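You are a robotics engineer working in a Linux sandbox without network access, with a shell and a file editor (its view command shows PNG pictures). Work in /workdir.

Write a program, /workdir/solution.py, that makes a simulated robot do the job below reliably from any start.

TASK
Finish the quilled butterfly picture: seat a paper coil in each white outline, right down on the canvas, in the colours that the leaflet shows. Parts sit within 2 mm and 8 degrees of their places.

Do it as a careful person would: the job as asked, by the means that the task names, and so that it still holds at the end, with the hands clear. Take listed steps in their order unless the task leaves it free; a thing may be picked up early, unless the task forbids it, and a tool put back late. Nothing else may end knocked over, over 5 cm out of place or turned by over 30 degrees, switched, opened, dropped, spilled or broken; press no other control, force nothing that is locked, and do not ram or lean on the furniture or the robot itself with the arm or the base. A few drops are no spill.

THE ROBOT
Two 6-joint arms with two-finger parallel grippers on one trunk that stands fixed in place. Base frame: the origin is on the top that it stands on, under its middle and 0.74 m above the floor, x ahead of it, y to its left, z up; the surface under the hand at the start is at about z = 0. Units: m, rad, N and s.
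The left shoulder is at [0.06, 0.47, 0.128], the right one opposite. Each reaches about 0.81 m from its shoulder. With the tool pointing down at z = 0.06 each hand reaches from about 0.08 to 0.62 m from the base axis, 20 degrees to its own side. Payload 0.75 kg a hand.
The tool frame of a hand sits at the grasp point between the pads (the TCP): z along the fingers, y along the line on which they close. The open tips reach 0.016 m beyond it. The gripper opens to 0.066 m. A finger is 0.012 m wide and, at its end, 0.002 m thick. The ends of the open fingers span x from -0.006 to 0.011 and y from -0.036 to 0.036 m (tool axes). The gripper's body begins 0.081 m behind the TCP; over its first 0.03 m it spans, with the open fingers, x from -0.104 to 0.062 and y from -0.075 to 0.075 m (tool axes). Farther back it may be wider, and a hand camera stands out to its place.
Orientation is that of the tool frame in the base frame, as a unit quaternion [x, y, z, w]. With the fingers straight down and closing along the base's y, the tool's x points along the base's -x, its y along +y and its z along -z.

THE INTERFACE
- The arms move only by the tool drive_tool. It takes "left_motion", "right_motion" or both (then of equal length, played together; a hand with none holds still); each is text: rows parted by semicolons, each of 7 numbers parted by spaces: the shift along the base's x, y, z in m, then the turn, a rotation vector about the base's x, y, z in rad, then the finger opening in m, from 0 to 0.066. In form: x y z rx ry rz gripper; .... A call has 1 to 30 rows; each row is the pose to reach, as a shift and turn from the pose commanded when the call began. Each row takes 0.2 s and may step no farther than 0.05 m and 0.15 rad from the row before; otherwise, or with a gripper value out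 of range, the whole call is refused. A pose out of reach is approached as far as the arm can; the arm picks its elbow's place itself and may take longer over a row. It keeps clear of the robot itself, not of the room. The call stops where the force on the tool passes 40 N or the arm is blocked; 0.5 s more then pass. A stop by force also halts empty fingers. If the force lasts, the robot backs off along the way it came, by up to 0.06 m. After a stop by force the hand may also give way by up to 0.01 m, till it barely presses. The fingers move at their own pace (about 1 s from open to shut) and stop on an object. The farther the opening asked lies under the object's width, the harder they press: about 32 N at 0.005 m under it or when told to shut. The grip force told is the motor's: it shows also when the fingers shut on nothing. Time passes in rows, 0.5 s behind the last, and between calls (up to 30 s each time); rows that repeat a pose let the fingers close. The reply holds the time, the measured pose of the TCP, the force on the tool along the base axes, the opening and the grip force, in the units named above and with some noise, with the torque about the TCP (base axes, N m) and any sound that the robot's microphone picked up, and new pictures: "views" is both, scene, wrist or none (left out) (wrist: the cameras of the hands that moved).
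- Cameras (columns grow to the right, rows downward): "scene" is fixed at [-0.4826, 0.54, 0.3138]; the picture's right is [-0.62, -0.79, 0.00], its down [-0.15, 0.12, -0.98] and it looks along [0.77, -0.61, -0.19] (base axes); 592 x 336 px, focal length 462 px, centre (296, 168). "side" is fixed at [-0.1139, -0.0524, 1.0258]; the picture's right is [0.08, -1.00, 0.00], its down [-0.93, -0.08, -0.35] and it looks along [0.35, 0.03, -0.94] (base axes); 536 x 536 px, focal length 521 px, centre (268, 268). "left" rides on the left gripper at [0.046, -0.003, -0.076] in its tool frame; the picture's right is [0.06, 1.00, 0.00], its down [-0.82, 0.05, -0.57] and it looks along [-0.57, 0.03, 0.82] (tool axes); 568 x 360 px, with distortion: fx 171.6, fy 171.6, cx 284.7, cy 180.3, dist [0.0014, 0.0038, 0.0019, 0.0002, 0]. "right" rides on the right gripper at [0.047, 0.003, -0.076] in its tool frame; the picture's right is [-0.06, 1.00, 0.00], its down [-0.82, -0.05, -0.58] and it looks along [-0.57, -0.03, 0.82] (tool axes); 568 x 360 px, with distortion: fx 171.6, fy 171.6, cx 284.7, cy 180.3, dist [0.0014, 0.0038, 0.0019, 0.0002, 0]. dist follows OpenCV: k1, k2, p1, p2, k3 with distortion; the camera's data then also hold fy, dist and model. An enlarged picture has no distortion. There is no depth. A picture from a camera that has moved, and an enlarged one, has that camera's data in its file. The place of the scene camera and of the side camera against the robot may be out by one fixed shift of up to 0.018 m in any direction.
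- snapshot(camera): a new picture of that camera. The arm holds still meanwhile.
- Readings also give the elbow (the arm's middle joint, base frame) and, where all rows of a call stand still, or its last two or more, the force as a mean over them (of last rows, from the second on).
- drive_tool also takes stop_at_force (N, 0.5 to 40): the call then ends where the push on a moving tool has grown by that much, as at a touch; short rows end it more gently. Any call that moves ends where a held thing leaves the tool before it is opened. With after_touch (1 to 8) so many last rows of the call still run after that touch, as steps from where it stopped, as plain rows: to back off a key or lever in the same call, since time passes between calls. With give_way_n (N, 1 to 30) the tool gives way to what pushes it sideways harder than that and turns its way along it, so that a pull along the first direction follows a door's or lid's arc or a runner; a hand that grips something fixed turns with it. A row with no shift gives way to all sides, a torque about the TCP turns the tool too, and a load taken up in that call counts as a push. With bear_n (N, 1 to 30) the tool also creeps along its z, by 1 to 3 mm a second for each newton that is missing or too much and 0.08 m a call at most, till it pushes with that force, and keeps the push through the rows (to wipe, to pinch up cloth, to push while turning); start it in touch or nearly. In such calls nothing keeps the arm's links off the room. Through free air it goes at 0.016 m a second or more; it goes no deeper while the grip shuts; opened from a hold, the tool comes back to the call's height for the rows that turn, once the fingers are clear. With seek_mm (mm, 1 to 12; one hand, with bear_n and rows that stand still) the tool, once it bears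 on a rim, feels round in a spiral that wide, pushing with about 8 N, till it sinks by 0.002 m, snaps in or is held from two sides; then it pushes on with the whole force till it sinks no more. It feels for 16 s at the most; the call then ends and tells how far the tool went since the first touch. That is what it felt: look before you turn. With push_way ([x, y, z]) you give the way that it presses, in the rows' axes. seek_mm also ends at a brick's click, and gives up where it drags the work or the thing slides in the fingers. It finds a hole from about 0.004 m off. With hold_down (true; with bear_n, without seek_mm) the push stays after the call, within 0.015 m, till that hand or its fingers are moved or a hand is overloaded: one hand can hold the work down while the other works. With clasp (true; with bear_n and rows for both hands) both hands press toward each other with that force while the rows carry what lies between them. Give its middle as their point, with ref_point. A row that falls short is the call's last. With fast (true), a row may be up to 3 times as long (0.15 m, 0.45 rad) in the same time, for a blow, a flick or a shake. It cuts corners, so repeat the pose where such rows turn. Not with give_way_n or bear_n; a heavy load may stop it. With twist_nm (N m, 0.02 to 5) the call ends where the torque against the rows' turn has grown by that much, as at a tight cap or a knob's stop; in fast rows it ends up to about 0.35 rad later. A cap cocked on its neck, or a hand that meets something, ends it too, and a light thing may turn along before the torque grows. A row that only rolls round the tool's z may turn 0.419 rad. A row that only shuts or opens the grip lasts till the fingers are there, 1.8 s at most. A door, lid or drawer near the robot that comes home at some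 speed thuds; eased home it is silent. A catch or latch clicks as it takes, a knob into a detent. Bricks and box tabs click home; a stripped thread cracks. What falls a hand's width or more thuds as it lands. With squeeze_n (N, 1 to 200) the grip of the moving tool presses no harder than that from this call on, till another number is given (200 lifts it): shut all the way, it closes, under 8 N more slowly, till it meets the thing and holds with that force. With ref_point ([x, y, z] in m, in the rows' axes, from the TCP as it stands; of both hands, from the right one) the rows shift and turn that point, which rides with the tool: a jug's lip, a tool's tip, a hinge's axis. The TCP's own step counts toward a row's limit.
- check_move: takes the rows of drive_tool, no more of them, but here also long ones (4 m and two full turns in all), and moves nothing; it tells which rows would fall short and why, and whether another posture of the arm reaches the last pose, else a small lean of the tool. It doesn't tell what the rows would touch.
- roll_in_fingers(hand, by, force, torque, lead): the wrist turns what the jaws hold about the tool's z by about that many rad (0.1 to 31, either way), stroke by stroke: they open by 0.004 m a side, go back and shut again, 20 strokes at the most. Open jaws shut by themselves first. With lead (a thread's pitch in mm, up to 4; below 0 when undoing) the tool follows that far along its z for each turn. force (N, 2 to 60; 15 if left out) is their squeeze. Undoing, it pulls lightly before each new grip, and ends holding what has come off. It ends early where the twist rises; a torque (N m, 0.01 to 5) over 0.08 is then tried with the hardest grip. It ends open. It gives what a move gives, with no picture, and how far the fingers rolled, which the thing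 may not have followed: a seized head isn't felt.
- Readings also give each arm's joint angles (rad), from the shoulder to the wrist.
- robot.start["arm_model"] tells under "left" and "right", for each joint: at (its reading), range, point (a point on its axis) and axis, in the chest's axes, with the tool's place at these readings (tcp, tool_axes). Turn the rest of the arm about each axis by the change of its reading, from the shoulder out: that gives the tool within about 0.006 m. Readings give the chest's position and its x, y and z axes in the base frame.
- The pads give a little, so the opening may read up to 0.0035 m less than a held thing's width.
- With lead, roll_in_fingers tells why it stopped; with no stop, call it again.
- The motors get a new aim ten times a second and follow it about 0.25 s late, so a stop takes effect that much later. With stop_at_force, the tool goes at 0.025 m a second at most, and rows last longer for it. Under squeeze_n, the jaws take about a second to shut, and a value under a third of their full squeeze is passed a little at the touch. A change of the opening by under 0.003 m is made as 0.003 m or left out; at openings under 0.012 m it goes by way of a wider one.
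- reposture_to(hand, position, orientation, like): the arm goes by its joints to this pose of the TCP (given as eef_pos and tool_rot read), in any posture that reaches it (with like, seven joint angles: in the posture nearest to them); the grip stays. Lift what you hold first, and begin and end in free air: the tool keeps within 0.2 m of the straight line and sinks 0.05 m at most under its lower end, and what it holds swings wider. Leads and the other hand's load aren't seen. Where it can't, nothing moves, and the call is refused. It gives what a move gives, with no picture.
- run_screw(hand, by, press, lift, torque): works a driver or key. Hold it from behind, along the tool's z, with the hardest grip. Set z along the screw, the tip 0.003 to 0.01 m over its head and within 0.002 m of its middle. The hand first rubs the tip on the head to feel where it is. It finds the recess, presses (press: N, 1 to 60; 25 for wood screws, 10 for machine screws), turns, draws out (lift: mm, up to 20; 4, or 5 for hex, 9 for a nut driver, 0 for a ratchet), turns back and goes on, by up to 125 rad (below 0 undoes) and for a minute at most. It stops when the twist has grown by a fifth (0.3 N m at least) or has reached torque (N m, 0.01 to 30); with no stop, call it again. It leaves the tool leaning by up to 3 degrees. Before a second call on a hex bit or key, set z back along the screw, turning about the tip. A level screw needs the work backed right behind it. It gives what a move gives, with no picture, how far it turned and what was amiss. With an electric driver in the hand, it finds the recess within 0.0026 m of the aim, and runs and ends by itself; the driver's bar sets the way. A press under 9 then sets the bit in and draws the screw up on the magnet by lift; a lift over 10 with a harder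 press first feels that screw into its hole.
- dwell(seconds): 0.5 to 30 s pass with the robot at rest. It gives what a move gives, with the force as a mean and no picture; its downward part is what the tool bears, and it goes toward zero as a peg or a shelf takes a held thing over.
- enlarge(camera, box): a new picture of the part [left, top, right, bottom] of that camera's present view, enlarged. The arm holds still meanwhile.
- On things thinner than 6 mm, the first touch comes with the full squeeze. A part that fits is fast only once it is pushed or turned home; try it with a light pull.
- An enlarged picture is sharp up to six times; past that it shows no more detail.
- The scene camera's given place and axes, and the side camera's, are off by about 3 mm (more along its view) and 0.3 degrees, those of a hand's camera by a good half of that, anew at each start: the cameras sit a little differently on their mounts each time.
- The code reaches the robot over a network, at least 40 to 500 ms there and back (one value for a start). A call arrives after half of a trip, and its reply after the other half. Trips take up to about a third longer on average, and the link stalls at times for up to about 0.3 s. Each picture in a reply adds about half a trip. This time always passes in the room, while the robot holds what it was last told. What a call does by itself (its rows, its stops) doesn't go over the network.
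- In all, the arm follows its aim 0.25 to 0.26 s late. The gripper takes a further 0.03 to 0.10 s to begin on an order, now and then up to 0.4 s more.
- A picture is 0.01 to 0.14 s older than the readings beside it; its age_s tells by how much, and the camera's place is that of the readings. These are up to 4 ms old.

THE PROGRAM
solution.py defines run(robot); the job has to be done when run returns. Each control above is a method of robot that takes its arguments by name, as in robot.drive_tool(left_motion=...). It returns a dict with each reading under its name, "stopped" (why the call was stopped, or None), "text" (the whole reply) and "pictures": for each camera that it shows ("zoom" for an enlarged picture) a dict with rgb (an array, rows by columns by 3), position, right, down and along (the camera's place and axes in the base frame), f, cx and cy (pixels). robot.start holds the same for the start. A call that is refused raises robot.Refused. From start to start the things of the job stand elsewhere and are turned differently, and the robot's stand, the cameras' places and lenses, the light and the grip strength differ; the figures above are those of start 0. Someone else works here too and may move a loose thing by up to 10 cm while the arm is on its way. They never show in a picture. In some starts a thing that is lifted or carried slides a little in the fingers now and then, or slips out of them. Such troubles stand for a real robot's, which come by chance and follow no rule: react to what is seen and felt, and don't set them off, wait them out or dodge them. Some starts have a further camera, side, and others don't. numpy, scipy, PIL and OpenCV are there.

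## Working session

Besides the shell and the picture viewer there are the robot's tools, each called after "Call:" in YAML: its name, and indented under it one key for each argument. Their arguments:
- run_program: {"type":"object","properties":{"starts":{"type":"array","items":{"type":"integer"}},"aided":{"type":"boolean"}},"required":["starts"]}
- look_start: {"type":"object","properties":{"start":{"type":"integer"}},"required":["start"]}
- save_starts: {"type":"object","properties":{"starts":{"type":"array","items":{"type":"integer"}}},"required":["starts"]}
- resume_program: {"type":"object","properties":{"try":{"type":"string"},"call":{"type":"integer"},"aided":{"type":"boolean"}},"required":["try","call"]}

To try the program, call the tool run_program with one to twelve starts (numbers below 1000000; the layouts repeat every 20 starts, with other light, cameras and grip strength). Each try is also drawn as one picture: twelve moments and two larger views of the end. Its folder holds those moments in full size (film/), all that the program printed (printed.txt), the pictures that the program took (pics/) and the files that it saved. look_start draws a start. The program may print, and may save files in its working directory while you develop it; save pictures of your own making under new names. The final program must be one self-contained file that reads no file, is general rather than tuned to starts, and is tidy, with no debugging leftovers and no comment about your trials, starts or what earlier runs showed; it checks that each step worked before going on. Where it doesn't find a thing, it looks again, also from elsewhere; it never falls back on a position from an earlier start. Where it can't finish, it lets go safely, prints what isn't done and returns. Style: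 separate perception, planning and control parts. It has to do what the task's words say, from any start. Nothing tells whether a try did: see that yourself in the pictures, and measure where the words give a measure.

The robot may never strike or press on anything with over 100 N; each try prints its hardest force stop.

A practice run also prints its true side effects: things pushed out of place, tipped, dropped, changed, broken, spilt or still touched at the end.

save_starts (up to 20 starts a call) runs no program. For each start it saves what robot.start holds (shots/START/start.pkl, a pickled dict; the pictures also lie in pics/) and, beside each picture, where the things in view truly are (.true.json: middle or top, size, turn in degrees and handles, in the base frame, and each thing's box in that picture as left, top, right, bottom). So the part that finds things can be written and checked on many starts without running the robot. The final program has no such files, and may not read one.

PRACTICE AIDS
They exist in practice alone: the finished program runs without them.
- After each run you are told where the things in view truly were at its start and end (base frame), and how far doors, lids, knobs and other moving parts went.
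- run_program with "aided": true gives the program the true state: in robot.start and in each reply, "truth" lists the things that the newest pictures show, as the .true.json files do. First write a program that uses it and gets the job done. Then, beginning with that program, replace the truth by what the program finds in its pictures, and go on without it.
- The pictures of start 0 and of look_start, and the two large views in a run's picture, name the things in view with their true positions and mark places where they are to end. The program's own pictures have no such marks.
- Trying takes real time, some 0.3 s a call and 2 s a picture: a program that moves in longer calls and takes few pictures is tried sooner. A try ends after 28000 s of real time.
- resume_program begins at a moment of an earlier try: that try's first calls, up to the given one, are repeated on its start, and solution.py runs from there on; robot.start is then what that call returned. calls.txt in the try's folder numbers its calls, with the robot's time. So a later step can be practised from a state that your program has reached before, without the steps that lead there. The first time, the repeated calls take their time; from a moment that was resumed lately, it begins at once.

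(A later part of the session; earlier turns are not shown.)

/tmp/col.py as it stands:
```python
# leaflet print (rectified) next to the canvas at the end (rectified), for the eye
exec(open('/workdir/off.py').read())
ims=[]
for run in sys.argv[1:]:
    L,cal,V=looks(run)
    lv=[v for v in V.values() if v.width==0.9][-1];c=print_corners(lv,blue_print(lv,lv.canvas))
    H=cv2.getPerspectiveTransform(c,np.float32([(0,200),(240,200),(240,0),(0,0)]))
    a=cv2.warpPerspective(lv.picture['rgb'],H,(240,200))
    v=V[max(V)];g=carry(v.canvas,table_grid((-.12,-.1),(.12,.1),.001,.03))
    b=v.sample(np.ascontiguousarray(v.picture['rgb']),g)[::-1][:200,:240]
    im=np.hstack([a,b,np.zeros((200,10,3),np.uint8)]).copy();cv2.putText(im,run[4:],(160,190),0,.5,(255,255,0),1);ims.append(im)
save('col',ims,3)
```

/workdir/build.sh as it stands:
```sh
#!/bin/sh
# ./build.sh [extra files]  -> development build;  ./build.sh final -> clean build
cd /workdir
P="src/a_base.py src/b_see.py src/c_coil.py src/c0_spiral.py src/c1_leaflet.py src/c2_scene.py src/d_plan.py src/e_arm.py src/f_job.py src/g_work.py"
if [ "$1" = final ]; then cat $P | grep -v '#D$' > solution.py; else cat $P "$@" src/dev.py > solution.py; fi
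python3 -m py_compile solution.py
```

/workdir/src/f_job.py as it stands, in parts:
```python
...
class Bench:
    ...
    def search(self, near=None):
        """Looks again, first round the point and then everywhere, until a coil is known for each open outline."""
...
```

View /workdir/v/b.png

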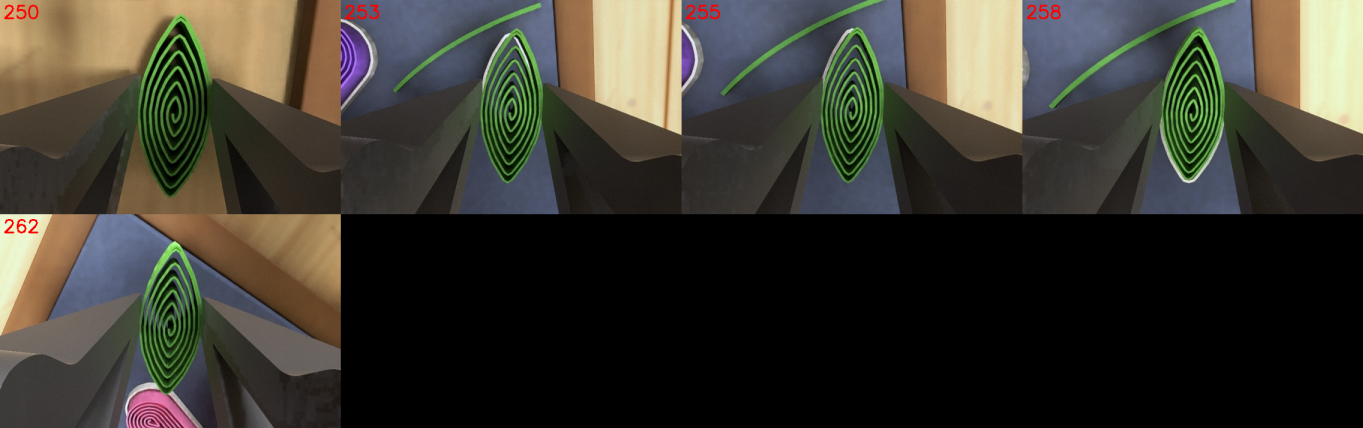

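View /workdir/v/a.png

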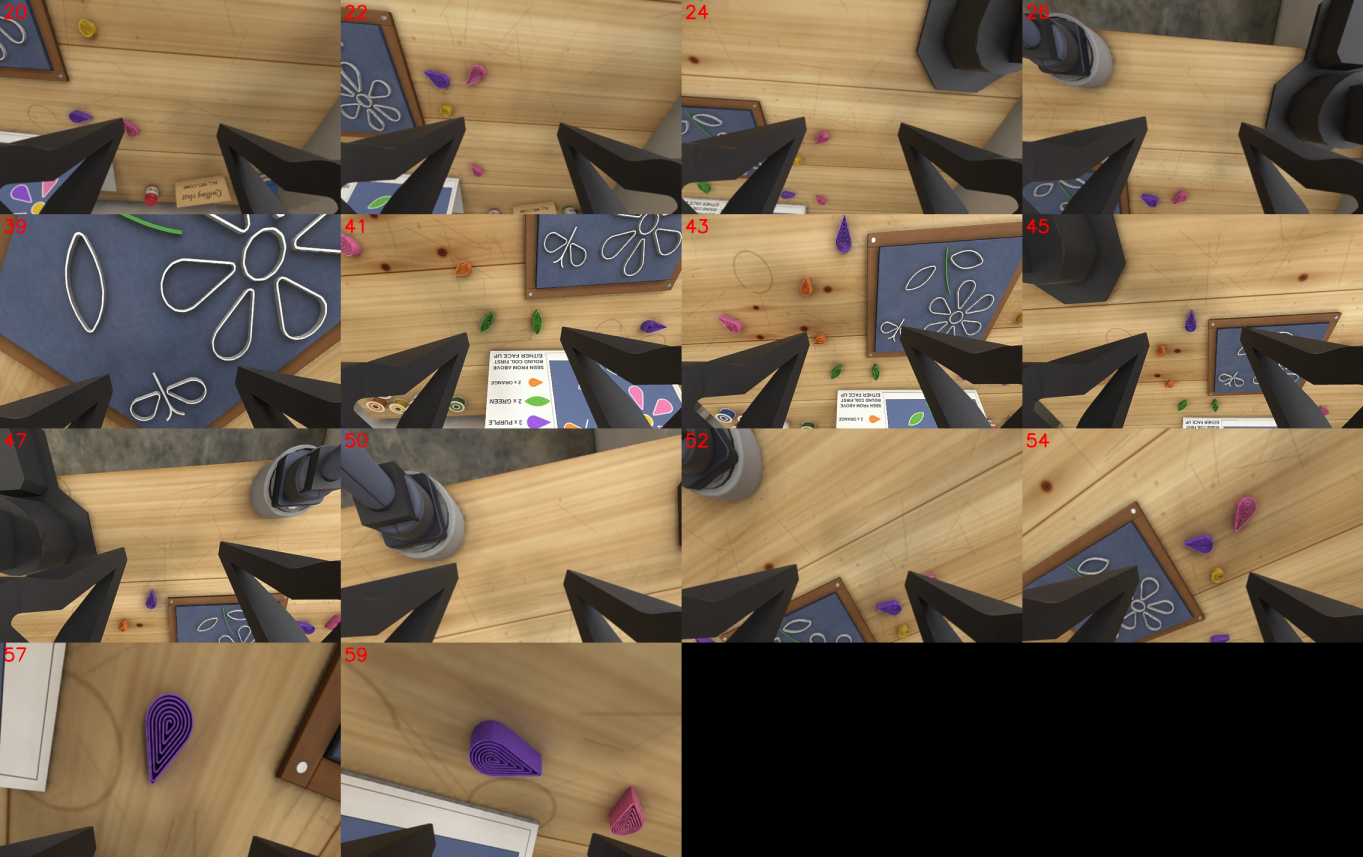

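```bash
cd /workdir && cat > /tmp/ins.py <<'E'
import glob,re,numpy as np
np.set_printoptions(precision=2,suppress=True,linewidth=200)
R=[]
def vec(l): return np.array(re.search(r'\[([^\]]*)\]',l).group(1).split(),float)
for f in sorted(glob.glob('runs/03[4-7]_*/trace.txt')):
    cur=None
    for l in open(f):
        if l.startswith('====='): head=l.split()[2:4]+[l.split()[7]]
        if l.startswith('  --'): cur=dict(run=f.split('/')[1],head=head,aim=vec(l),low=[],can=[],n=l.split()[1])
        if cur is None: continue
        if 'hover' in l: cur['hover']=vec(l)
        if l.startswith('    lower'): cur['low'].append(vec(l))
        if l.startswith('    canvas'): cur['can'].append('None' not in l)
        if 'contact' in l: cur['con']=vec(l);cur['foot']=float(l.split()[-1]);R.append(cur);cur=None
e=np.array([np.hypot(*r['low'][0][:2]) for r in R]);bad=np.array([r['foot']>1.5 for r in R]);can=np.array([any(r['can']) for r in R])
print(len(R),bad.mean(),'no canvas',(~can).sum(),bad[~can].mean())
for a,b in((0,.4),(.4,.7),(.7,1),(1,1.5),(1.5,2),(2,9)):
    m=(e>=a)&(e<b);print(a,b,m.sum(),'%.2f'%bad[m].mean())
for r in R:
    if r['foot']>1.5 and r['head'][2] in('10','6'): print(r['run'],r['n'],*r['head'],r['hover'][:3],r['low'][0][:3],r['low'][1][:3],r['con'][:3],r['foot'],r['can'])
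E
python3 /tmp/ins.py
```

```text
550 0.11272727272727273 no canvas 10 0.3
0 0.4 137 0.08
0.4 0.7 172 0.05
0.7 1 135 0.13
1 1.5 66 0.20
1.5 2 16 0.25
2 9 24 0.38
034_start44 247 right petal 6 [  1.33   0.47 -13.05] [-1.56 -0.06  8.59] [2.2  0.35 3.59] [2.39 0.33 3.76] 4.7 [True, True]
034_start44 256 right petal 6 [  0.85   0.52 -13.44] [-0.38  0.44  9.87] [0.6  0.21 1.95] [0.91 0.2  2.23] 3.5 [True, False]
034_start49 262 left leaf 10 [ -1.17  -0.48 -16.42] [-0.16  0.09  8.51] [-0.02 -0.53  0.79] [-0.26 -0.56  0.5 ] 2.3 [False, False]
035_start41 271 left leaf 10 [ -1.43   0.36 -17.08] [ 0.82 -0.11  7.33] [-1.25 -0.72  0.94] [-1.5  -0.68  0.69] 1.9 [False, False]
035_start54 226 right petal 6 [ -0.09  -0.52 -15.88] [-1.01  0.11  5.34] [-0.75  0.04  2.24] [-0.73  0.03  2.19] 2.3 [True, True]
035_start58 181 right leaf 10 [ -0.61   0.91 -13.73] [-0.1  -0.19 11.53] [1.34 0.06 2.53] [ 1.32 -0.01  2.54] 2.8 [True, True]
035_start58 231 left petal 6 [  1.14   0.07 -15.08] [ 0.79 -0.14  8.46] [-0.52 -1.88  2.07] [-0.17 -1.85  2.  ] 2.9 [True, True]
036_start10013 198 left petal 6 [  0.38   1.18 -13.97] [0.27 0.66 9.18] [-0.2  -1.45  5.18] [-0.27 -1.48  5.26] 5.5 [True, True]
036_start4009 212 right petal 6 [ -0.23   0.71 -15.22] [ 2.68 -0.14 10.59] [ 2.52 -0.26  1.4 ] [ 3.07 -0.24  2.  ] 5.2 [True, True]
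036_start4009 265 left leaf 10 [  0.8   -0.18 -15.85] [-1.47  0.1   9.75] [-2.38 -0.9   1.94] [-2.27 -0.91  1.2 ] 2.2 [True, True]
036_start4009 275 left leaf 10 [ -0.64  -0.98 -16.3 ] [-2.22 -0.71  9.99] [-3.7  -1.62  3.49] [-3.75 -1.69  3.76] 4.3 [True, True]
036_start4009 283 left leaf 10 [ -0.77   0.54 -16.61] [-1.97 -0.47 13.81] [-2.34 -0.16  1.99] [-3.47 -0.12  2.33] 4.4 [True, True]
036_start8014 216 right petal 6 [-0.31  2.07 -9.94] [-1.69 -1.    9.85] [3.   0.08 7.18] [3.   0.11 7.16] 7.5 [True, True]
036_start8014 224 right petal 6 [ -1.71  -1.41 -19.16] [-0.91 -1.13  4.17] [ 0.28 -0.15  1.6 ] [ 0.3  -0.16  1.57] 1.8 [True, True]
036_start8014 232 right petal 6 [ -0.01  -0.3  -14.04] [-1.6  -0.17  4.62] [ 0.38 -0.    4.21] [-0.22 -0.03  4.18] 4.2 [True, True]
036_start8014 240 right petal 6 [  0.23  -0.42 -19.09] [-0.63  0.58  7.21] [ 0.86 -0.13  2.74] [ 1.76 -0.07  3.07] 4.6 [True, True]
037_start17010 200 right leaf 10 [  1.39   0.92 -12.64] [-0.78  0.46  8.44] [ 1.36 -0.43  1.84] [ 1.49 -0.47  1.97] 2.4 [True, True]
037_start18016 226 left petal 6 [  0.07   1.05 -17.27] [ 0.12  0.02 10.86] [-0.49 -0.89  2.17] [-0.53 -0.91  2.21] 2.5 [True, True]
037_start432007 254 left leaf 10 [ -0.72  -0.99 -13.51] [0.74 0.26 9.81] [3.92 1.06 3.2 ] [4.15 1.03 3.01] 3.9 [True, False]
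037_start432007 262 left leaf 10 [ -1.28  -1.51 -14.86] [ 1.44 -0.36 10.44] [4.06 0.33 2.93] [4.45 0.24 2.55] 4.0 [True, True]
037_start432007 270 left leaf 10 [ -0.31   0.42 -15.88] [ 2.89  1.06 12.27] [1.85 0.28 1.63] [1.69 0.27 1.55] 3.1 [True, True]
037_start543009 251 left leaf 10 [ -0.77  -0.34 -17.37] [0.29 0.16 8.04] [-1.45 -1.3   1.81] [-2.16 -1.28  1.55] 3.9 [False, False]
```

```bash
cd /workdir && python3 /tmp/col.py $(ls runs | grep '^03[67]') && cp src/*.py old/v4/ && ./build.sh final && cp solution.py old/v4/final.py && awk 'length > 120 {print FNR": "length}' solution.py; python3 /tmp/unused.py; grep -nE 'print\(|open\(|pickle|truth|STAT|note\(|#D|import ' solution.py; grep -nEi '(#|""").*\b(start|starts|trial|tries|try|run|runs|earlier|debug)\b' solution.py; md5sum solution.py
```

```text
10:from contextlib import suppress
11:from dataclasses import dataclass, field, replace
13:import cv2
14:import numpy as np
15:from scipy.ndimage import map_coordinates
16:from scipy.optimize import least_squares, linear_sum_assignment
17:from scipy.spatial import ConvexHull
18:from scipy.spatial.transform import Rotation
757:    for label, area, centroid in zip(range(1, count), stats[1:, cv2.CC_STAT_AREA], centroids[1:]):
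930:def blue_print(view, canvas):
1699:                border = blue_print(view, self.calibration.canvas) if view else None
1744:            self.scene.leaflet = fit_leaflet(view, print_corners(view, blue_print(view, self.calibration.canvas)))
2151:        print('Not done: %s (%s).' % (trouble, type(trouble).__name__))
2154:        print('Not done: a %s outline has no coil.' % outline.kind.name)
462:    """Points of a level map whose rows run along y and whose columns run along x."""
561:        """An earlier view under the present calibration."""
1548:        """Runs through the aims, one row each, and tells whether it got to the last."""
1575:        """Runs through the postures, with sag and play allowed for."""
9c888b7b3831b080ee5124329ddc0017  solution.py
```

View /workdir/v/col.png

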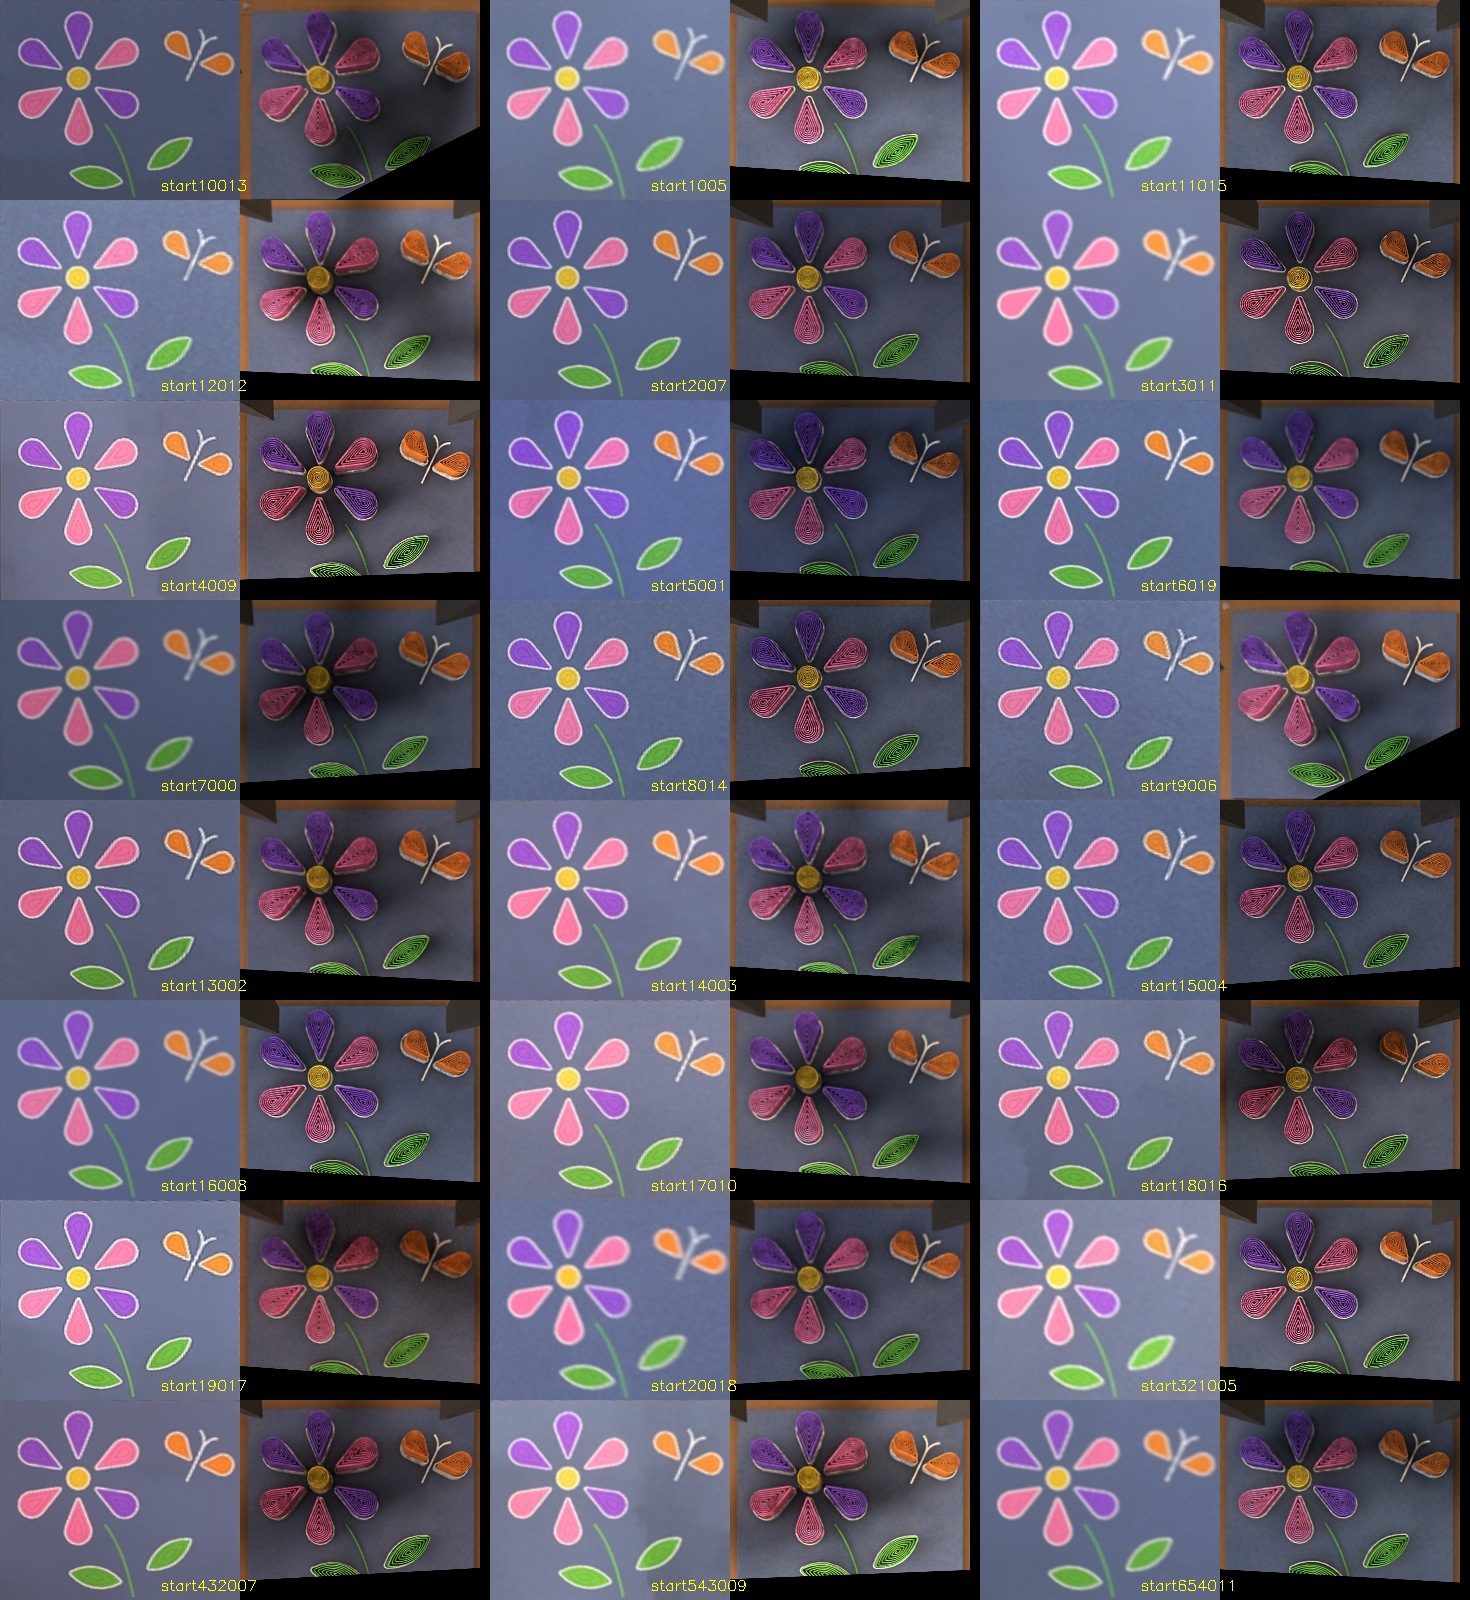

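Call:
run_program:
  starts: [100000,200001,300003,400005,500006,600007,700009,800011,900012,150014]

```text
start 100000: the program ran to its end; ended at 456 s after 303 calls; force stops 0; side effects: none; picture: runs/038_start100000/film.png
truly, at the start (base frame, m): round coil middle [0.237, 0.167, 0.008], turned 118.0 degrees; petal coil middle [0.256, 0.286, 0.008], turned 100.0 degrees; petal coil middle [0.184, 0.288, 0.008], turned -119.0 degrees; petal coil middle [0.047, -0.233, 0.008], turned -14.0 degrees; petal coil middle [0.186, 0.165, 0.008], turned 78.0 degrees; petal coil middle [0.206, -0.303, 0.008], turned 108.0 degrees; petal coil middle [0.246, 0.226, 0.008], turned 13.0 degrees; leaf coil middle [0.321, -0.228, 0.008], turned 139.0 degrees; leaf coil middle [0.421, -0.365, 0.008], turned -98.0 degrees; wing coil middle [0.148, -0.245, 0.008], turned 134.0 degrees; wing coil middle [0.135, -0.35, 0.008], turned 63.0 degrees; leaflet middle [0.531, -0.031, 0.133], turned -86.0 degrees; outlined canvas middle [0.23, -0.03, 0.011], turned -90.0 degrees; dye tub middle [0.66, 0.27, 0.027], turned -105.0 degrees
truly, at the end (base frame, m): round coil middle [0.252, 0.012, 0.025], turned 28.0 degrees; petal coil middle [0.273, -0.025, 0.025], turned -60.0 degrees; petal coil middle [0.273, 0.048, 0.025], turned 60.0 degrees; petal coil middle [0.23, -0.025, 0.025], turned -120.0 degrees; petal coil middle [0.21, 0.011, 0.025], turned -180.0 degrees; petal coil middle [0.23, 0.049, 0.025], turned 120.0 degrees; petal coil middle [0.294, 0.011, 0.025], turned 0.0 degrees; leaf coil middle [0.155, -0.005, 0.025], turned 79.0 degrees; leaf coil middle [0.177, -0.077, 0.025], turned 125.0 degrees; wing coil middle [0.266, -0.122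, 0.025], turned -90.0 degrees; wing coil middle [0.283, -0.087, 0.025], turned 40.0 degrees; ribbon reel middle [0.575, -0.59, 0.011], turned -90.0 degrees; varnish tub middle [0.63, -0.49, 0.04], turned -90.0 degrees; quilling class sign middle [0.63, 0.42, 0.036], turned -74.0 degrees; dye tub middle [0.625, 0.55, 0.027], turned -100.0 degrees; ribbon reel middle [0.65, -0.39, 0.011], turned -90.0 degrees

start 200001: the program ran to its end; ended at 420 s after 312 calls; force stops 0; side effects: none; picture: runs/038_start200001/film.png
truly, at the start (base frame, m): round coil middle [0.26, 0.214, 0.008], turned -163.0 degrees; petal coil middle [0.43, 0.324, 0.008], turned 156.0 degrees; petal coil middle [0.271, 0.338, 0.008], turned 109.0 degrees; petal coil middle [0.107, -0.221, 0.008], turned 42.0 degrees; petal coil middle [0.152, 0.255, 0.008], turned -93.0 degrees; petal coil middle [0.228, -0.362, 0.008], turned 21.0 degrees; petal coil middle [0.376, 0.204, 0.008], turned -134.0 degrees; leaf coil middle [0.245, -0.239, 0.008], turned -147.0 degrees; leaf coil middle [0.288, -0.362, 0.008], turned 85.0 degrees; wing coil middle [0.328, -0.207, 0.008], turned -174.0 degrees; wing coil middle [0.013, -0.241, 0.008], turned 10.0 degrees; leaflet middle [0.543, -0.092, 0.133], turned -87.0 degrees; outlined canvas middle [0.23, -0.03, 0.011], turned -90.0 degrees; quilling class sign middle [0.63, 0.42, 0.036], turned -74.0 degrees; dye tub middle [0.66, 0.27, 0.027], turned -105.0 degrees
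truly, at the end (base frame, m): round coil middle [0.252, 0.012, 0.025], turned 106.0 degrees; petal coil middle [0.21, 0.012, 0.025], turned -180.0 degrees; petal coil middle [0.273, 0.048, 0.025], turned 60.0 degrees; petal coil middle [0.294, 0.011, 0.025], turned 0.0 degrees; petal coil middle [0.273, -0.025, 0.025], turned -60.0 degrees; petal coil middle [0.231, 0.049, 0.025], turned 120.0 degrees; petal coil middle [0.231, -0.025, 0.025], turned -119.0 degrees; leaf coil middle [0.178, -0.077, 0.025], turned 125.0 degrees; leaf coil middle [0.154, -0.006, 0.025], turned 80.0 degrees; wing coil middle [0.282, -0.087, 0.025], turned 40.0 degrees; wing coil middle [0.266, -0.123, 0.025], turned -90.0 degrees; varnish tub middle [0.63, -0.49, 0.04], turned -90.0 degrees; ribbon reel middle [0.575, -0.59, 0.011], turned -90.0 degrees; quilling class sign middle [0.63, 0.42, 0.036], turned -74.0 degrees; dye tub middle [0.585, 0.605, 0.027], turned -60.0 degrees; ribbon reel middle [0.65, -0.39, 0.011], turned -90.0 degrees

start 300003: the program ran to its end; ended at 496 s after 290 calls; force stops 0; side effects: none; picture: runs/038_start300003/film.png
truly, at the start (base frame, m): round coil middle [0.183, 0.195, 0.008], turned -7.0 degrees; petal coil middle [0.402, 0.251, 0.008], turned 3.0 degrees; petal coil middle [0.296, 0.334, 0.008], turned -133.0 degrees; petal coil middle [0.25, -0.192, 0.008], turned 91.0 degrees; petal coil middle [0.098, 0.188, 0.008], turned 58.0 degrees; petal coil middle [0.198, -0.271, 0.008], turned -69.0 degrees; petal coil middle [0.482, 0.113, 0.008], turned 85.0 degrees; leaf coil middle [0.47, -0.23, 0.008], turned -143.0 degrees; leaf coil middle [0.403, -0.388, 0.008], turned 130.0 degrees; wing coil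 middle [0.367, -0.172, 0.008], turned 161.0 degrees; wing coil middle [0.099, -0.22, 0.008], turned 34.0 degrees; outlined canvas middle [0.28, 0.02, 0.011], turned -90.0 degrees; leaflet middle [0.621, -0.04, 0.133], turned -90.0 degrees; dye tub middle [0.71, 0.32, 0.027], turned -105.0 degrees
truly, at the end (base frame, m): round coil middle [0.302, 0.063, 0.025], turned -98.0 degrees; petal coil middle [0.26, 0.062, 0.025], turned -180.0 degrees; petal coil middle [0.323, 0.098, 0.025], turned 60.0 degrees; petal coil middle [0.281, 0.026, 0.025], turned -120.0 degrees; petal coil middle [0.28, 0.099, 0.025], turned 120.0 degrees; petal coil middle [0.322, 0.027, 0.025], turned -60.0 degrees; petal coil middle [0.344, 0.062, 0.025], turned 0.0 degrees; leaf coil middle [0.206, 0.045, 0.025], turned -100.0 degrees; leaf coil middle [0.228, -0.026, 0.025], turned -55.0 degrees; wing coil middle [0.333, -0.036, 0.025], turned 40.0 degrees; wing coil middle [0.316, -0.072, 0.025], turned -90.0 degrees; ribbon reel middle [0.625, -0.54, 0.011], turned -90.0 degrees; ribbon reel middle [0.61, -0.61, 0.011], turned -90.0 degrees; varnish tub middle [0.68, -0.44, 0.04], turned -90.0 degrees; quilling class sign middle [0.68, 0.47, 0.036], turned -74.0 degrees; outlined canvas middle [0.28, 0.02, 0.011], turned -90.0 degrees

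start 400005: the program ran to its end; ended at 561 s after 350 calls; force stops 0; side effects: none; picture: runs/038_start400005/film.png
truly, at the start (base frame, m): round coil middle [0.236, 0.127, 0.008], turned 171.0 degrees; petal coil middle [0.332, 0.318, 0.008], turned 31.0 degrees; petal coil middle [0.14, 0.307, 0.008], turned -27.0 degrees; petal coil middle [0.038, -0.211, 0.008], turned -137.0 degrees; petal coil middle [0.009, 0.123, 0.008], turned -85.0 degrees; petal coil middle [0.11, -0.345, 0.008], turned -129.0 degrees; petal coil middle [0.314, 0.15, 0.008], turned 93.0 degrees; leaf coil middle [0.36, -0.219, 0.008], turned -73.0 degrees; leaf coil middle [0.258, -0.349, 0.008], turned 49.0 degrees; wing coil middle [0.149, -0.201, 0.008], turned 148.0 degrees; wing coil middle [0.177, -0.404, 0.008], turned 60.0 degrees; leaflet middle [0.528, -0.051, 0.133], turned -81.0 degrees; outlined canvas middle [0.18, -0.03, 0.011], turned -90.0 degrees; dye tub middle [0.61, 0.27, 0.027], turned -105.0 degrees; quilling class sign middle [0.58, 0.42, 0.036], turned -74.0 degrees; ribbon reel middle [0.6, -0.39, 0.011], turned -90.0 degrees
truly, at the end (base frame, m): round coil middle [0.201, 0.013, 0.025], turned 82.0 degrees; petal coil middle [0.223, -0.024, 0.025], turned -60.0 degrees; petal coil middle [0.223, 0.049, 0.025], turned 60.0 degrees; petal coil middle [0.181, -0.023, 0.025], turned -120.0 degrees; petal coil middle [0.18, 0.049, 0.025], turned 120.0 degrees; petal coil middle [0.16, 0.012, 0.025], turned -180.0 degrees; petal coil middle [0.244, 0.013, 0.025], turned 0.0 degrees; leaf coil middle [0.128, -0.076, 0.025], turned 125.0 degrees; leaf coil middle [0.105, -0.004, 0.025], turned 80.0 degrees; wing coil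 middle [0.233, -0.086, 0.025], turned 40.0 degrees; wing coil middle [0.216, -0.122, 0.025], turned -90.0 degrees; quilling class sign middle [0.58, 0.42, 0.036], turned -74.0 degrees; varnish tub middle [0.58, -0.49, 0.04], turned -90.0 degrees; ribbon reel middle [0.525, -0.59, 0.011], turned -90.0 degrees; dye tub middle [0.535, 0.605, 0.027], turned -60.0 degrees; dye tub middle [0.575, 0.55, 0.027], turned -100.0 degrees

start 500006: the program ran to its end; ended at 1162 s after 641 calls; force stops 0; side effects: none; picture: runs/038_start500006/film.png
truly, at the start (base frame, m): round coil middle [0.191, 0.278, 0.008], turned -173.0 degrees; petal coil middle [0.485, 0.422, 0.008], turned 67.0 degrees; petal coil middle [0.346, 0.4, 0.008], turned -44.0 degrees; petal coil middle [0.182, -0.127, 0.008], turned 154.0 degrees; petal coil middle [0.114, 0.256, 0.008], turned 78.0 degrees; petal coil middle [0.331, -0.192, 0.008], turned -58.0 degrees; petal coil middle [0.518, 0.309, 0.008], turned -28.0 degrees; leaf coil middle [0.517, -0.008, 0.008], turned -72.0 degrees; leaf coil middle [0.432, -0.137, 0.008], turned -171.0 degrees; wing coil middle [0.299, -0.101, 0.008], turned -162.0 degrees; wing coil middle [0.171, -0.276, 0.008], turned 9.0 degrees; outlined canvas middle [0.33, 0.07, 0.011], turned -90.0 degrees; leaflet middle [0.674, -0.029, 0.133], turned -84.0 degrees
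truly, at the end (base frame, m): round coil middle [0.158, 0.153, 0.008], turned 45.0 degrees; petal coil middle [0.485, 0.422, 0.008], turned 67.0 degrees; petal coil middle [0.373, 0.149, 0.025], turned 60.0 degrees; petal coil middle [0.395, 0.113, 0.025], turned 1.0 degrees; petal coil middle [0.114, 0.256, 0.008], turned 78.0 degrees; petal coil middle [0.374, 0.077, 0.025], turned -60.0 degrees; petal coil middle [0.332, 0.077, 0.025], turned -119.0 degrees; leaf coil middle [0.256, 0.095, 0.025], turned 79.0 degrees; leaf coil middle [0.278, 0.024, 0.025], turned 125.0 degrees; wing coil middle [0.367, -0.022, 0.025], turned -90.0 degrees; wing coil middle [0.384, 0.014, 0.025], turned 40.0 degrees; outlined canvas middle [0.331, 0.071, 0.011], turned -90.0 degrees
Not done: a round outline has no coil.
Not done: a petal outline has no coil.
Not done: a petal outline has no coil.
Not done: a wing outline has no coil.
Not done: a wing outline has no coil.

start 600007: the program ran to its end; ended at 505 s after 342 calls; force stops 0; side effects: none; picture: runs/038_start600007/film.png
truly, at the start (base frame, m): round coil middle [0.208, 0.171, 0.008], turned -116.0 degrees; petal coil middle [0.443, 0.219, 0.008], turned 178.0 degrees; petal coil middle [0.344, 0.304, 0.008], turned -172.0 degrees; petal coil middle [0.017, -0.2, 0.008], turned 117.0 degrees; petal coil middle [0.322, 0.164, 0.008], turned 1.0 degrees; petal coil middle [0.257, -0.436, 0.008], turned -18.0 degrees; petal coil middle [0.348, 0.243, 0.008], turned -13.0 degrees; leaf coil middle [0.292, -0.228, 0.008], turned 149.0 degrees; leaf coil middle [0.228, -0.322, 0.008], turned 0.0 degrees; wing coil middle [0.213, -0.253, 0.008], turned -69.0 degrees; wing coil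 middle [0.025, -0.327, 0.008], turned 22.0 degrees; outlined canvas middle [0.23, -0.03, 0.011], turned -90.0 degrees; leaflet middle [0.55, -0.111, 0.133], turned -101.0 degrees; dye tub middle [0.66, 0.27, 0.027], turned -105.0 degrees
truly, at the end (base frame, m): round coil middle [0.253, 0.012, 0.025], turned 155.0 degrees; petal coil middle [0.274, -0.025, 0.025], turned -60.0 degrees; petal coil middle [0.274, 0.047, 0.025], turned 60.0 degrees; petal coil middle [0.231, -0.024, 0.025], turned -120.0 degrees; petal coil middle [0.232, 0.048, 0.025], turned 120.0 degrees; petal coil middle [0.211, 0.012, 0.025], turned -179.0 degrees; petal coil middle [0.294, 0.012, 0.025], turned 0.0 degrees; leaf coil middle [0.179, -0.077, 0.025], turned -55.0 degrees; leaf coil middle [0.155, -0.005, 0.025], turned -100.0 degrees; wing coil middle [0.283, -0.087, 0.025], turned 40.0 degrees; wing coil middle [0.267, -0.123, 0.025], turned -90.0 degrees; quilling class sign middle [0.63, 0.42, 0.036], turned -74.0 degrees; ribbon reel middle [0.575, -0.59, 0.011], turned -90.0 degrees; varnish tub middle [0.63, -0.49, 0.04], turned -90.0 degrees; dye tub middle [0.585, 0.605, 0.027], turned -60.0 degrees; dye tub middle [0.625, 0.55, 0.027], turned -100.0 degrees

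start 700009: the program ran to its end; ended at 530 s after 325 calls; force stops 0; side effects: none; picture: runs/038_start700009/film.png
truly, at the start (base frame, m): round coil middle [0.128, 0.158, 0.008], turned -100.0 degrees; petal coil middle [0.376, 0.282, 0.008], turned 135.0 degrees; petal coil middle [0.307, 0.253, 0.008], turned 33.0 degrees; petal coil middle [0.184, -0.227, 0.008], turned 108.0 degrees; petal coil middle [0.236, 0.264, 0.008], turned -71.0 degrees; petal coil middle [0.222, -0.391, 0.008], turned 73.0 degrees; petal coil middle [0.346, 0.178, 0.008], turned 82.0 degrees; leaf coil middle [0.403, -0.191, 0.008], turned -137.0 degrees; leaf coil middle [0.317, -0.36, 0.008], turned 76.0 degrees; wing coil middle [0.346, -0.264, 0.008], turned 89.0 degrees; wing coil middle [0.003, -0.133, 0.008], turned 8.0 degrees; outlined canvas middle [0.23, -0.03, 0.011], turned -90.0 degrees; leaflet middle [0.575, -0.043, 0.133], turned -96.0 degrees
truly, at the end (base frame, m): round coil middle [0.252, 0.011, 0.025], turned 171.0 degrees; petal coil middle [0.231, 0.047, 0.025], turned 120.0 degrees; petal coil middle [0.273, 0.047, 0.025], turned 60.0 degrees; petal coil middle [0.231, -0.025, 0.025], turned -119.0 degrees; petal coil middle [0.273, -0.025, 0.025], turned -60.0 degrees; petal coil middle [0.21, 0.012, 0.025], turned -180.0 degrees; petal coil middle [0.294, 0.011, 0.025], turned 0.0 degrees; leaf coil middle [0.155, -0.006, 0.025], turned -100.0 degrees; leaf coil middle [0.178, -0.078, 0.025], turned -55.0 degrees; wing coil middle [0.283, -0.088, 0.025], turned 40.0 degrees; wing coil middle [0.267, -0.123, 0.025], turned -90.0 degrees; quilling class sign middle [0.63, 0.42, 0.036], turned -74.0 degrees; dye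 tub middle [0.585, 0.605, 0.027], turned -60.0 degrees; ribbon reel middle [0.575, -0.59, 0.011], turned -90.0 degrees; varnish tub middle [0.63, -0.49, 0.04], turned -90.0 degrees; dye tub middle [0.625, 0.55, 0.027], turned -100.0 degrees

start 800011: the program ran to its end; ended at 465 s after 327 calls; force stops 0; side effects: none; picture: runs/038_start800011/film.png
truly, at the start (base frame, m): round coil middle [0.088, 0.223, 0.008], turned 60.0 degrees; petal coil middle [0.312, 0.272, 0.008], turned 178.0 degrees; petal coil middle [0.231, 0.281, 0.008], turned -147.0 degrees; petal coil middle [-0.018, -0.164, 0.008], turned 13.0 degrees; petal coil middle [0.028, 0.195, 0.008], turned -92.0 degrees; petal coil middle [0.125, -0.292, 0.008], turned -19.0 degrees; petal coil middle [0.296, 0.215, 0.008], turned 70.0 degrees; leaf coil middle [0.357, -0.158, 0.008], turned 173.0 degrees; leaf coil middle [0.293, -0.25, 0.008], turned 155.0 degrees; wing coil middle [0.178, -0.211, 0.008], turned 4.0 degrees; wing coil middle [0.227, -0.439, 0.008], turned 123.0 degrees; leaflet middle [0.506, -0.089, 0.133], turned -93.0 degrees; outlined canvas middle [0.18, -0.03, 0.011], turned -90.0 degrees; dye tub middle [0.61, 0.27, 0.027], turned -105.0 degrees; ribbon reel middle [0.6, -0.39, 0.011], turned -90.0 degrees
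truly, at the end (base frame, m): round coil middle [0.202, 0.012, 0.025], turned -31.0 degrees; petal coil middle [0.18, 0.048, 0.025], turned 120.0 degrees; petal coil middle [0.244, 0.011, 0.025], turned 0.0 degrees; petal coil middle [0.181, -0.024, 0.025], turned -120.0 degrees; petal coil middle [0.16, 0.011, 0.025], turned -180.0 degrees; petal coil middle [0.223, -0.024, 0.025], turned -60.0 degrees; petal coil middle [0.223, 0.048, 0.025], turned 60.0 degrees; leaf coil middle [0.128, -0.077, 0.025], turned -55.0 degrees; leaf coil middle [0.104, -0.005, 0.025], turned 80.0 degrees; wing coil middle [0.215, -0.123, 0.025], turned -90.0 degrees; wing coil middle [0.233, -0.087, 0.025], turned 40.0 degrees; varnish tub middle [0.58, -0.49, 0.04], turned -90.0 degrees; ribbon reel middle [0.525, -0.59, 0.011], turned -90.0 degrees; quilling class sign middle [0.58, 0.42, 0.036], turned -74.0 degrees; ribbon reel middle [0.6, -0.39, 0.011], turned -90.0 degrees; dye tub middle [0.575, 0.55, 0.027], turned -100.0 degrees

start 900012: the program ran to its end; ended at 456 s after 305 calls; force stops 0; side effects: none; picture: runs/038_start900012/film.png
truly, at the start (base frame, m): round coil middle [0.285, 0.228, 0.008], turned 153.0 degrees; petal coil middle [0.359, 0.287, 0.008], turned 142.0 degrees; petal coil middle [0.308, 0.36, 0.008], turned -84.0 degrees; petal coil middle [0.059, -0.073, 0.008], turned 124.0 degrees; petal coil middle [0.246, 0.284, 0.008], turned 33.0 degrees; petal coil middle [0.194, -0.355, 0.008], turned -41.0 degrees; petal coil middle [0.344, 0.202, 0.008], turned -92.0 degrees; leaf coil middle [0.351, -0.283, 0.008], turned -7.0 degrees; leaf coil middle [0.406, -0.369, 0.008], turned -172.0 degrees; wing coil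 middle [0.232, -0.254, 0.008], turned 74.0 degrees; wing coil middle [0.175, -0.222, 0.008], turned -17.0 degrees; outlined canvas middle [0.28, 0.02, 0.011], turned -90.0 degrees; leaflet middle [0.565, 0.051, 0.133], turned -83.0 degrees
truly, at the end (base frame, m): round coil middle [0.302, 0.061, 0.025], turned 62.0 degrees; petal coil middle [0.28, 0.097, 0.025], turned 120.0 degrees; petal coil middle [0.323, 0.098, 0.025], turned 60.0 degrees; petal coil middle [0.281, 0.026, 0.025], turned -120.0 degrees; petal coil middle [0.26, 0.061, 0.025], turned -179.0 degrees; petal coil middle [0.322, 0.026, 0.025], turned -60.0 degrees; petal coil middle [0.344, 0.061, 0.025], turned 0.0 degrees; leaf coil middle [0.204, 0.045, 0.025], turned -100.0 degrees; leaf coil middle [0.227, -0.027, 0.025], turned 125.0 degrees; wing coil middle [0.333, -0.037, 0.025], turned 40.0 degrees; wing coil middle [0.316, -0.073, 0.025], turned -90.0 degrees; ribbon reel middle [0.625, -0.54, 0.011], turned -90.0 degrees; ribbon reel middle [0.61, -0.61, 0.011], turned -90.0 degrees; varnish tub middle [0.68, -0.44, 0.04], turned -90.0 degrees; quilling class sign middle [0.68, 0.47, 0.036], turned -74.0 degrees; outlined canvas middle [0.28, 0.02, 0.011], turned -90.0 degrees

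start 150014: the program ran to its end; ended at 472 s after 296 calls; force stops 0; side effects: none; picture: runs/038_start150014/film.png
truly, at the start (base frame, m): round coil middle [0.228, 0.205, 0.008], turned 93.0 degrees; petal coil middle [0.372, 0.381, 0.008], turned -46.0 degrees; petal coil middle [0.206, 0.4, 0.008], turned -6.0 degrees; petal coil middle [0.128, -0.179, 0.008], turned 157.0 degrees; petal coil middle [0.007, 0.23, 0.008], turned -38.0 degrees; petal coil middle [0.254, -0.207, 0.008], turned -57.0 degrees; petal coil middle [0.285, 0.264, 0.008], turned -21.0 degrees; leaf coil middle [0.36, -0.241, 0.008], turned -84.0 degrees; leaf coil middle [0.517, -0.276, 0.008], turned 176.0 degrees; wing coil middle [0.343, -0.162, 0.008], turned 77.0 degrees; wing coil middle [0.089, -0.244, 0.008], turned 113.0 degrees; outlined canvas middle [0.28, 0.02, 0.011], turned -90.0 degrees; leaflet middle [0.562, 0.036, 0.133], turned -87.0 degrees; quilling class sign middle [0.68, 0.47, 0.036], turned -74.0 degrees; dye tub middle [0.71, 0.32, 0.027], turned -105.0 degrees
truly, at the end (base frame, m): round coil middle [0.302, 0.063, 0.025], turned 2.0 degrees; petal coil middle [0.26, 0.062, 0.025], turned -180.0 degrees; petal coil middle [0.344, 0.061, 0.025], turned 0.0 degrees; petal coil middle [0.281, 0.026, 0.025], turned -120.0 degrees; petal coil middle [0.282, 0.098, 0.025], turned 120.0 degrees; petal coil middle [0.323, 0.026, 0.025], turned -60.0 degrees; petal coil middle [0.323, 0.098, 0.025], turned 60.0 degrees; leaf coil middle [0.228, -0.027, 0.025], turned 125.0 degrees; leaf coil middle [0.206, 0.045, 0.025], turned 80.0 degrees; wing coil middle [0.333, -0.036, 0.025], turned 40.0 degrees; wing coil middle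 [0.316, -0.073, 0.025], turned -90.0 degrees; ribbon reel middle [0.625, -0.54, 0.011], turned -90.0 degrees; ribbon reel middle [0.61, -0.61, 0.011], turned -90.0 degrees; varnish tub middle [0.68, -0.44, 0.04], turned -90.0 degrees; quilling class sign middle [0.68, 0.47, 0.036], turned -74.0 degrees
```

```bash
cd /workdir; ls runs/038_start500006; cat runs/038_start500006/printed.txt; ls runs/038_start500006/pics | wc -l; wc -l src/*.py; md5sum solution.py
```

```text
calls.txt
film
film.png
pics
printed.txt
solution.py
Not done: a round outline has no coil.
Not done: a petal outline has no coil.
Not done: a petal outline has no coil.
Not done: a wing outline has no coil.
Not done: a wing outline has no coil.
530
   336 src/a_base.py
   263 src/b_see.py
   129 src/c0_spiral.py
    62 src/c1_leaflet.py
   197 src/c2_scene.py
   193 src/c_coil.py
   311 src/d_plan.py
    35 src/dev.py
   126 src/e_arm.py
   188 src/f_job.py
   387 src/g_work.py
  2227 total
9c888b7b3831b080ee5124329ddc0017  solution.py
```

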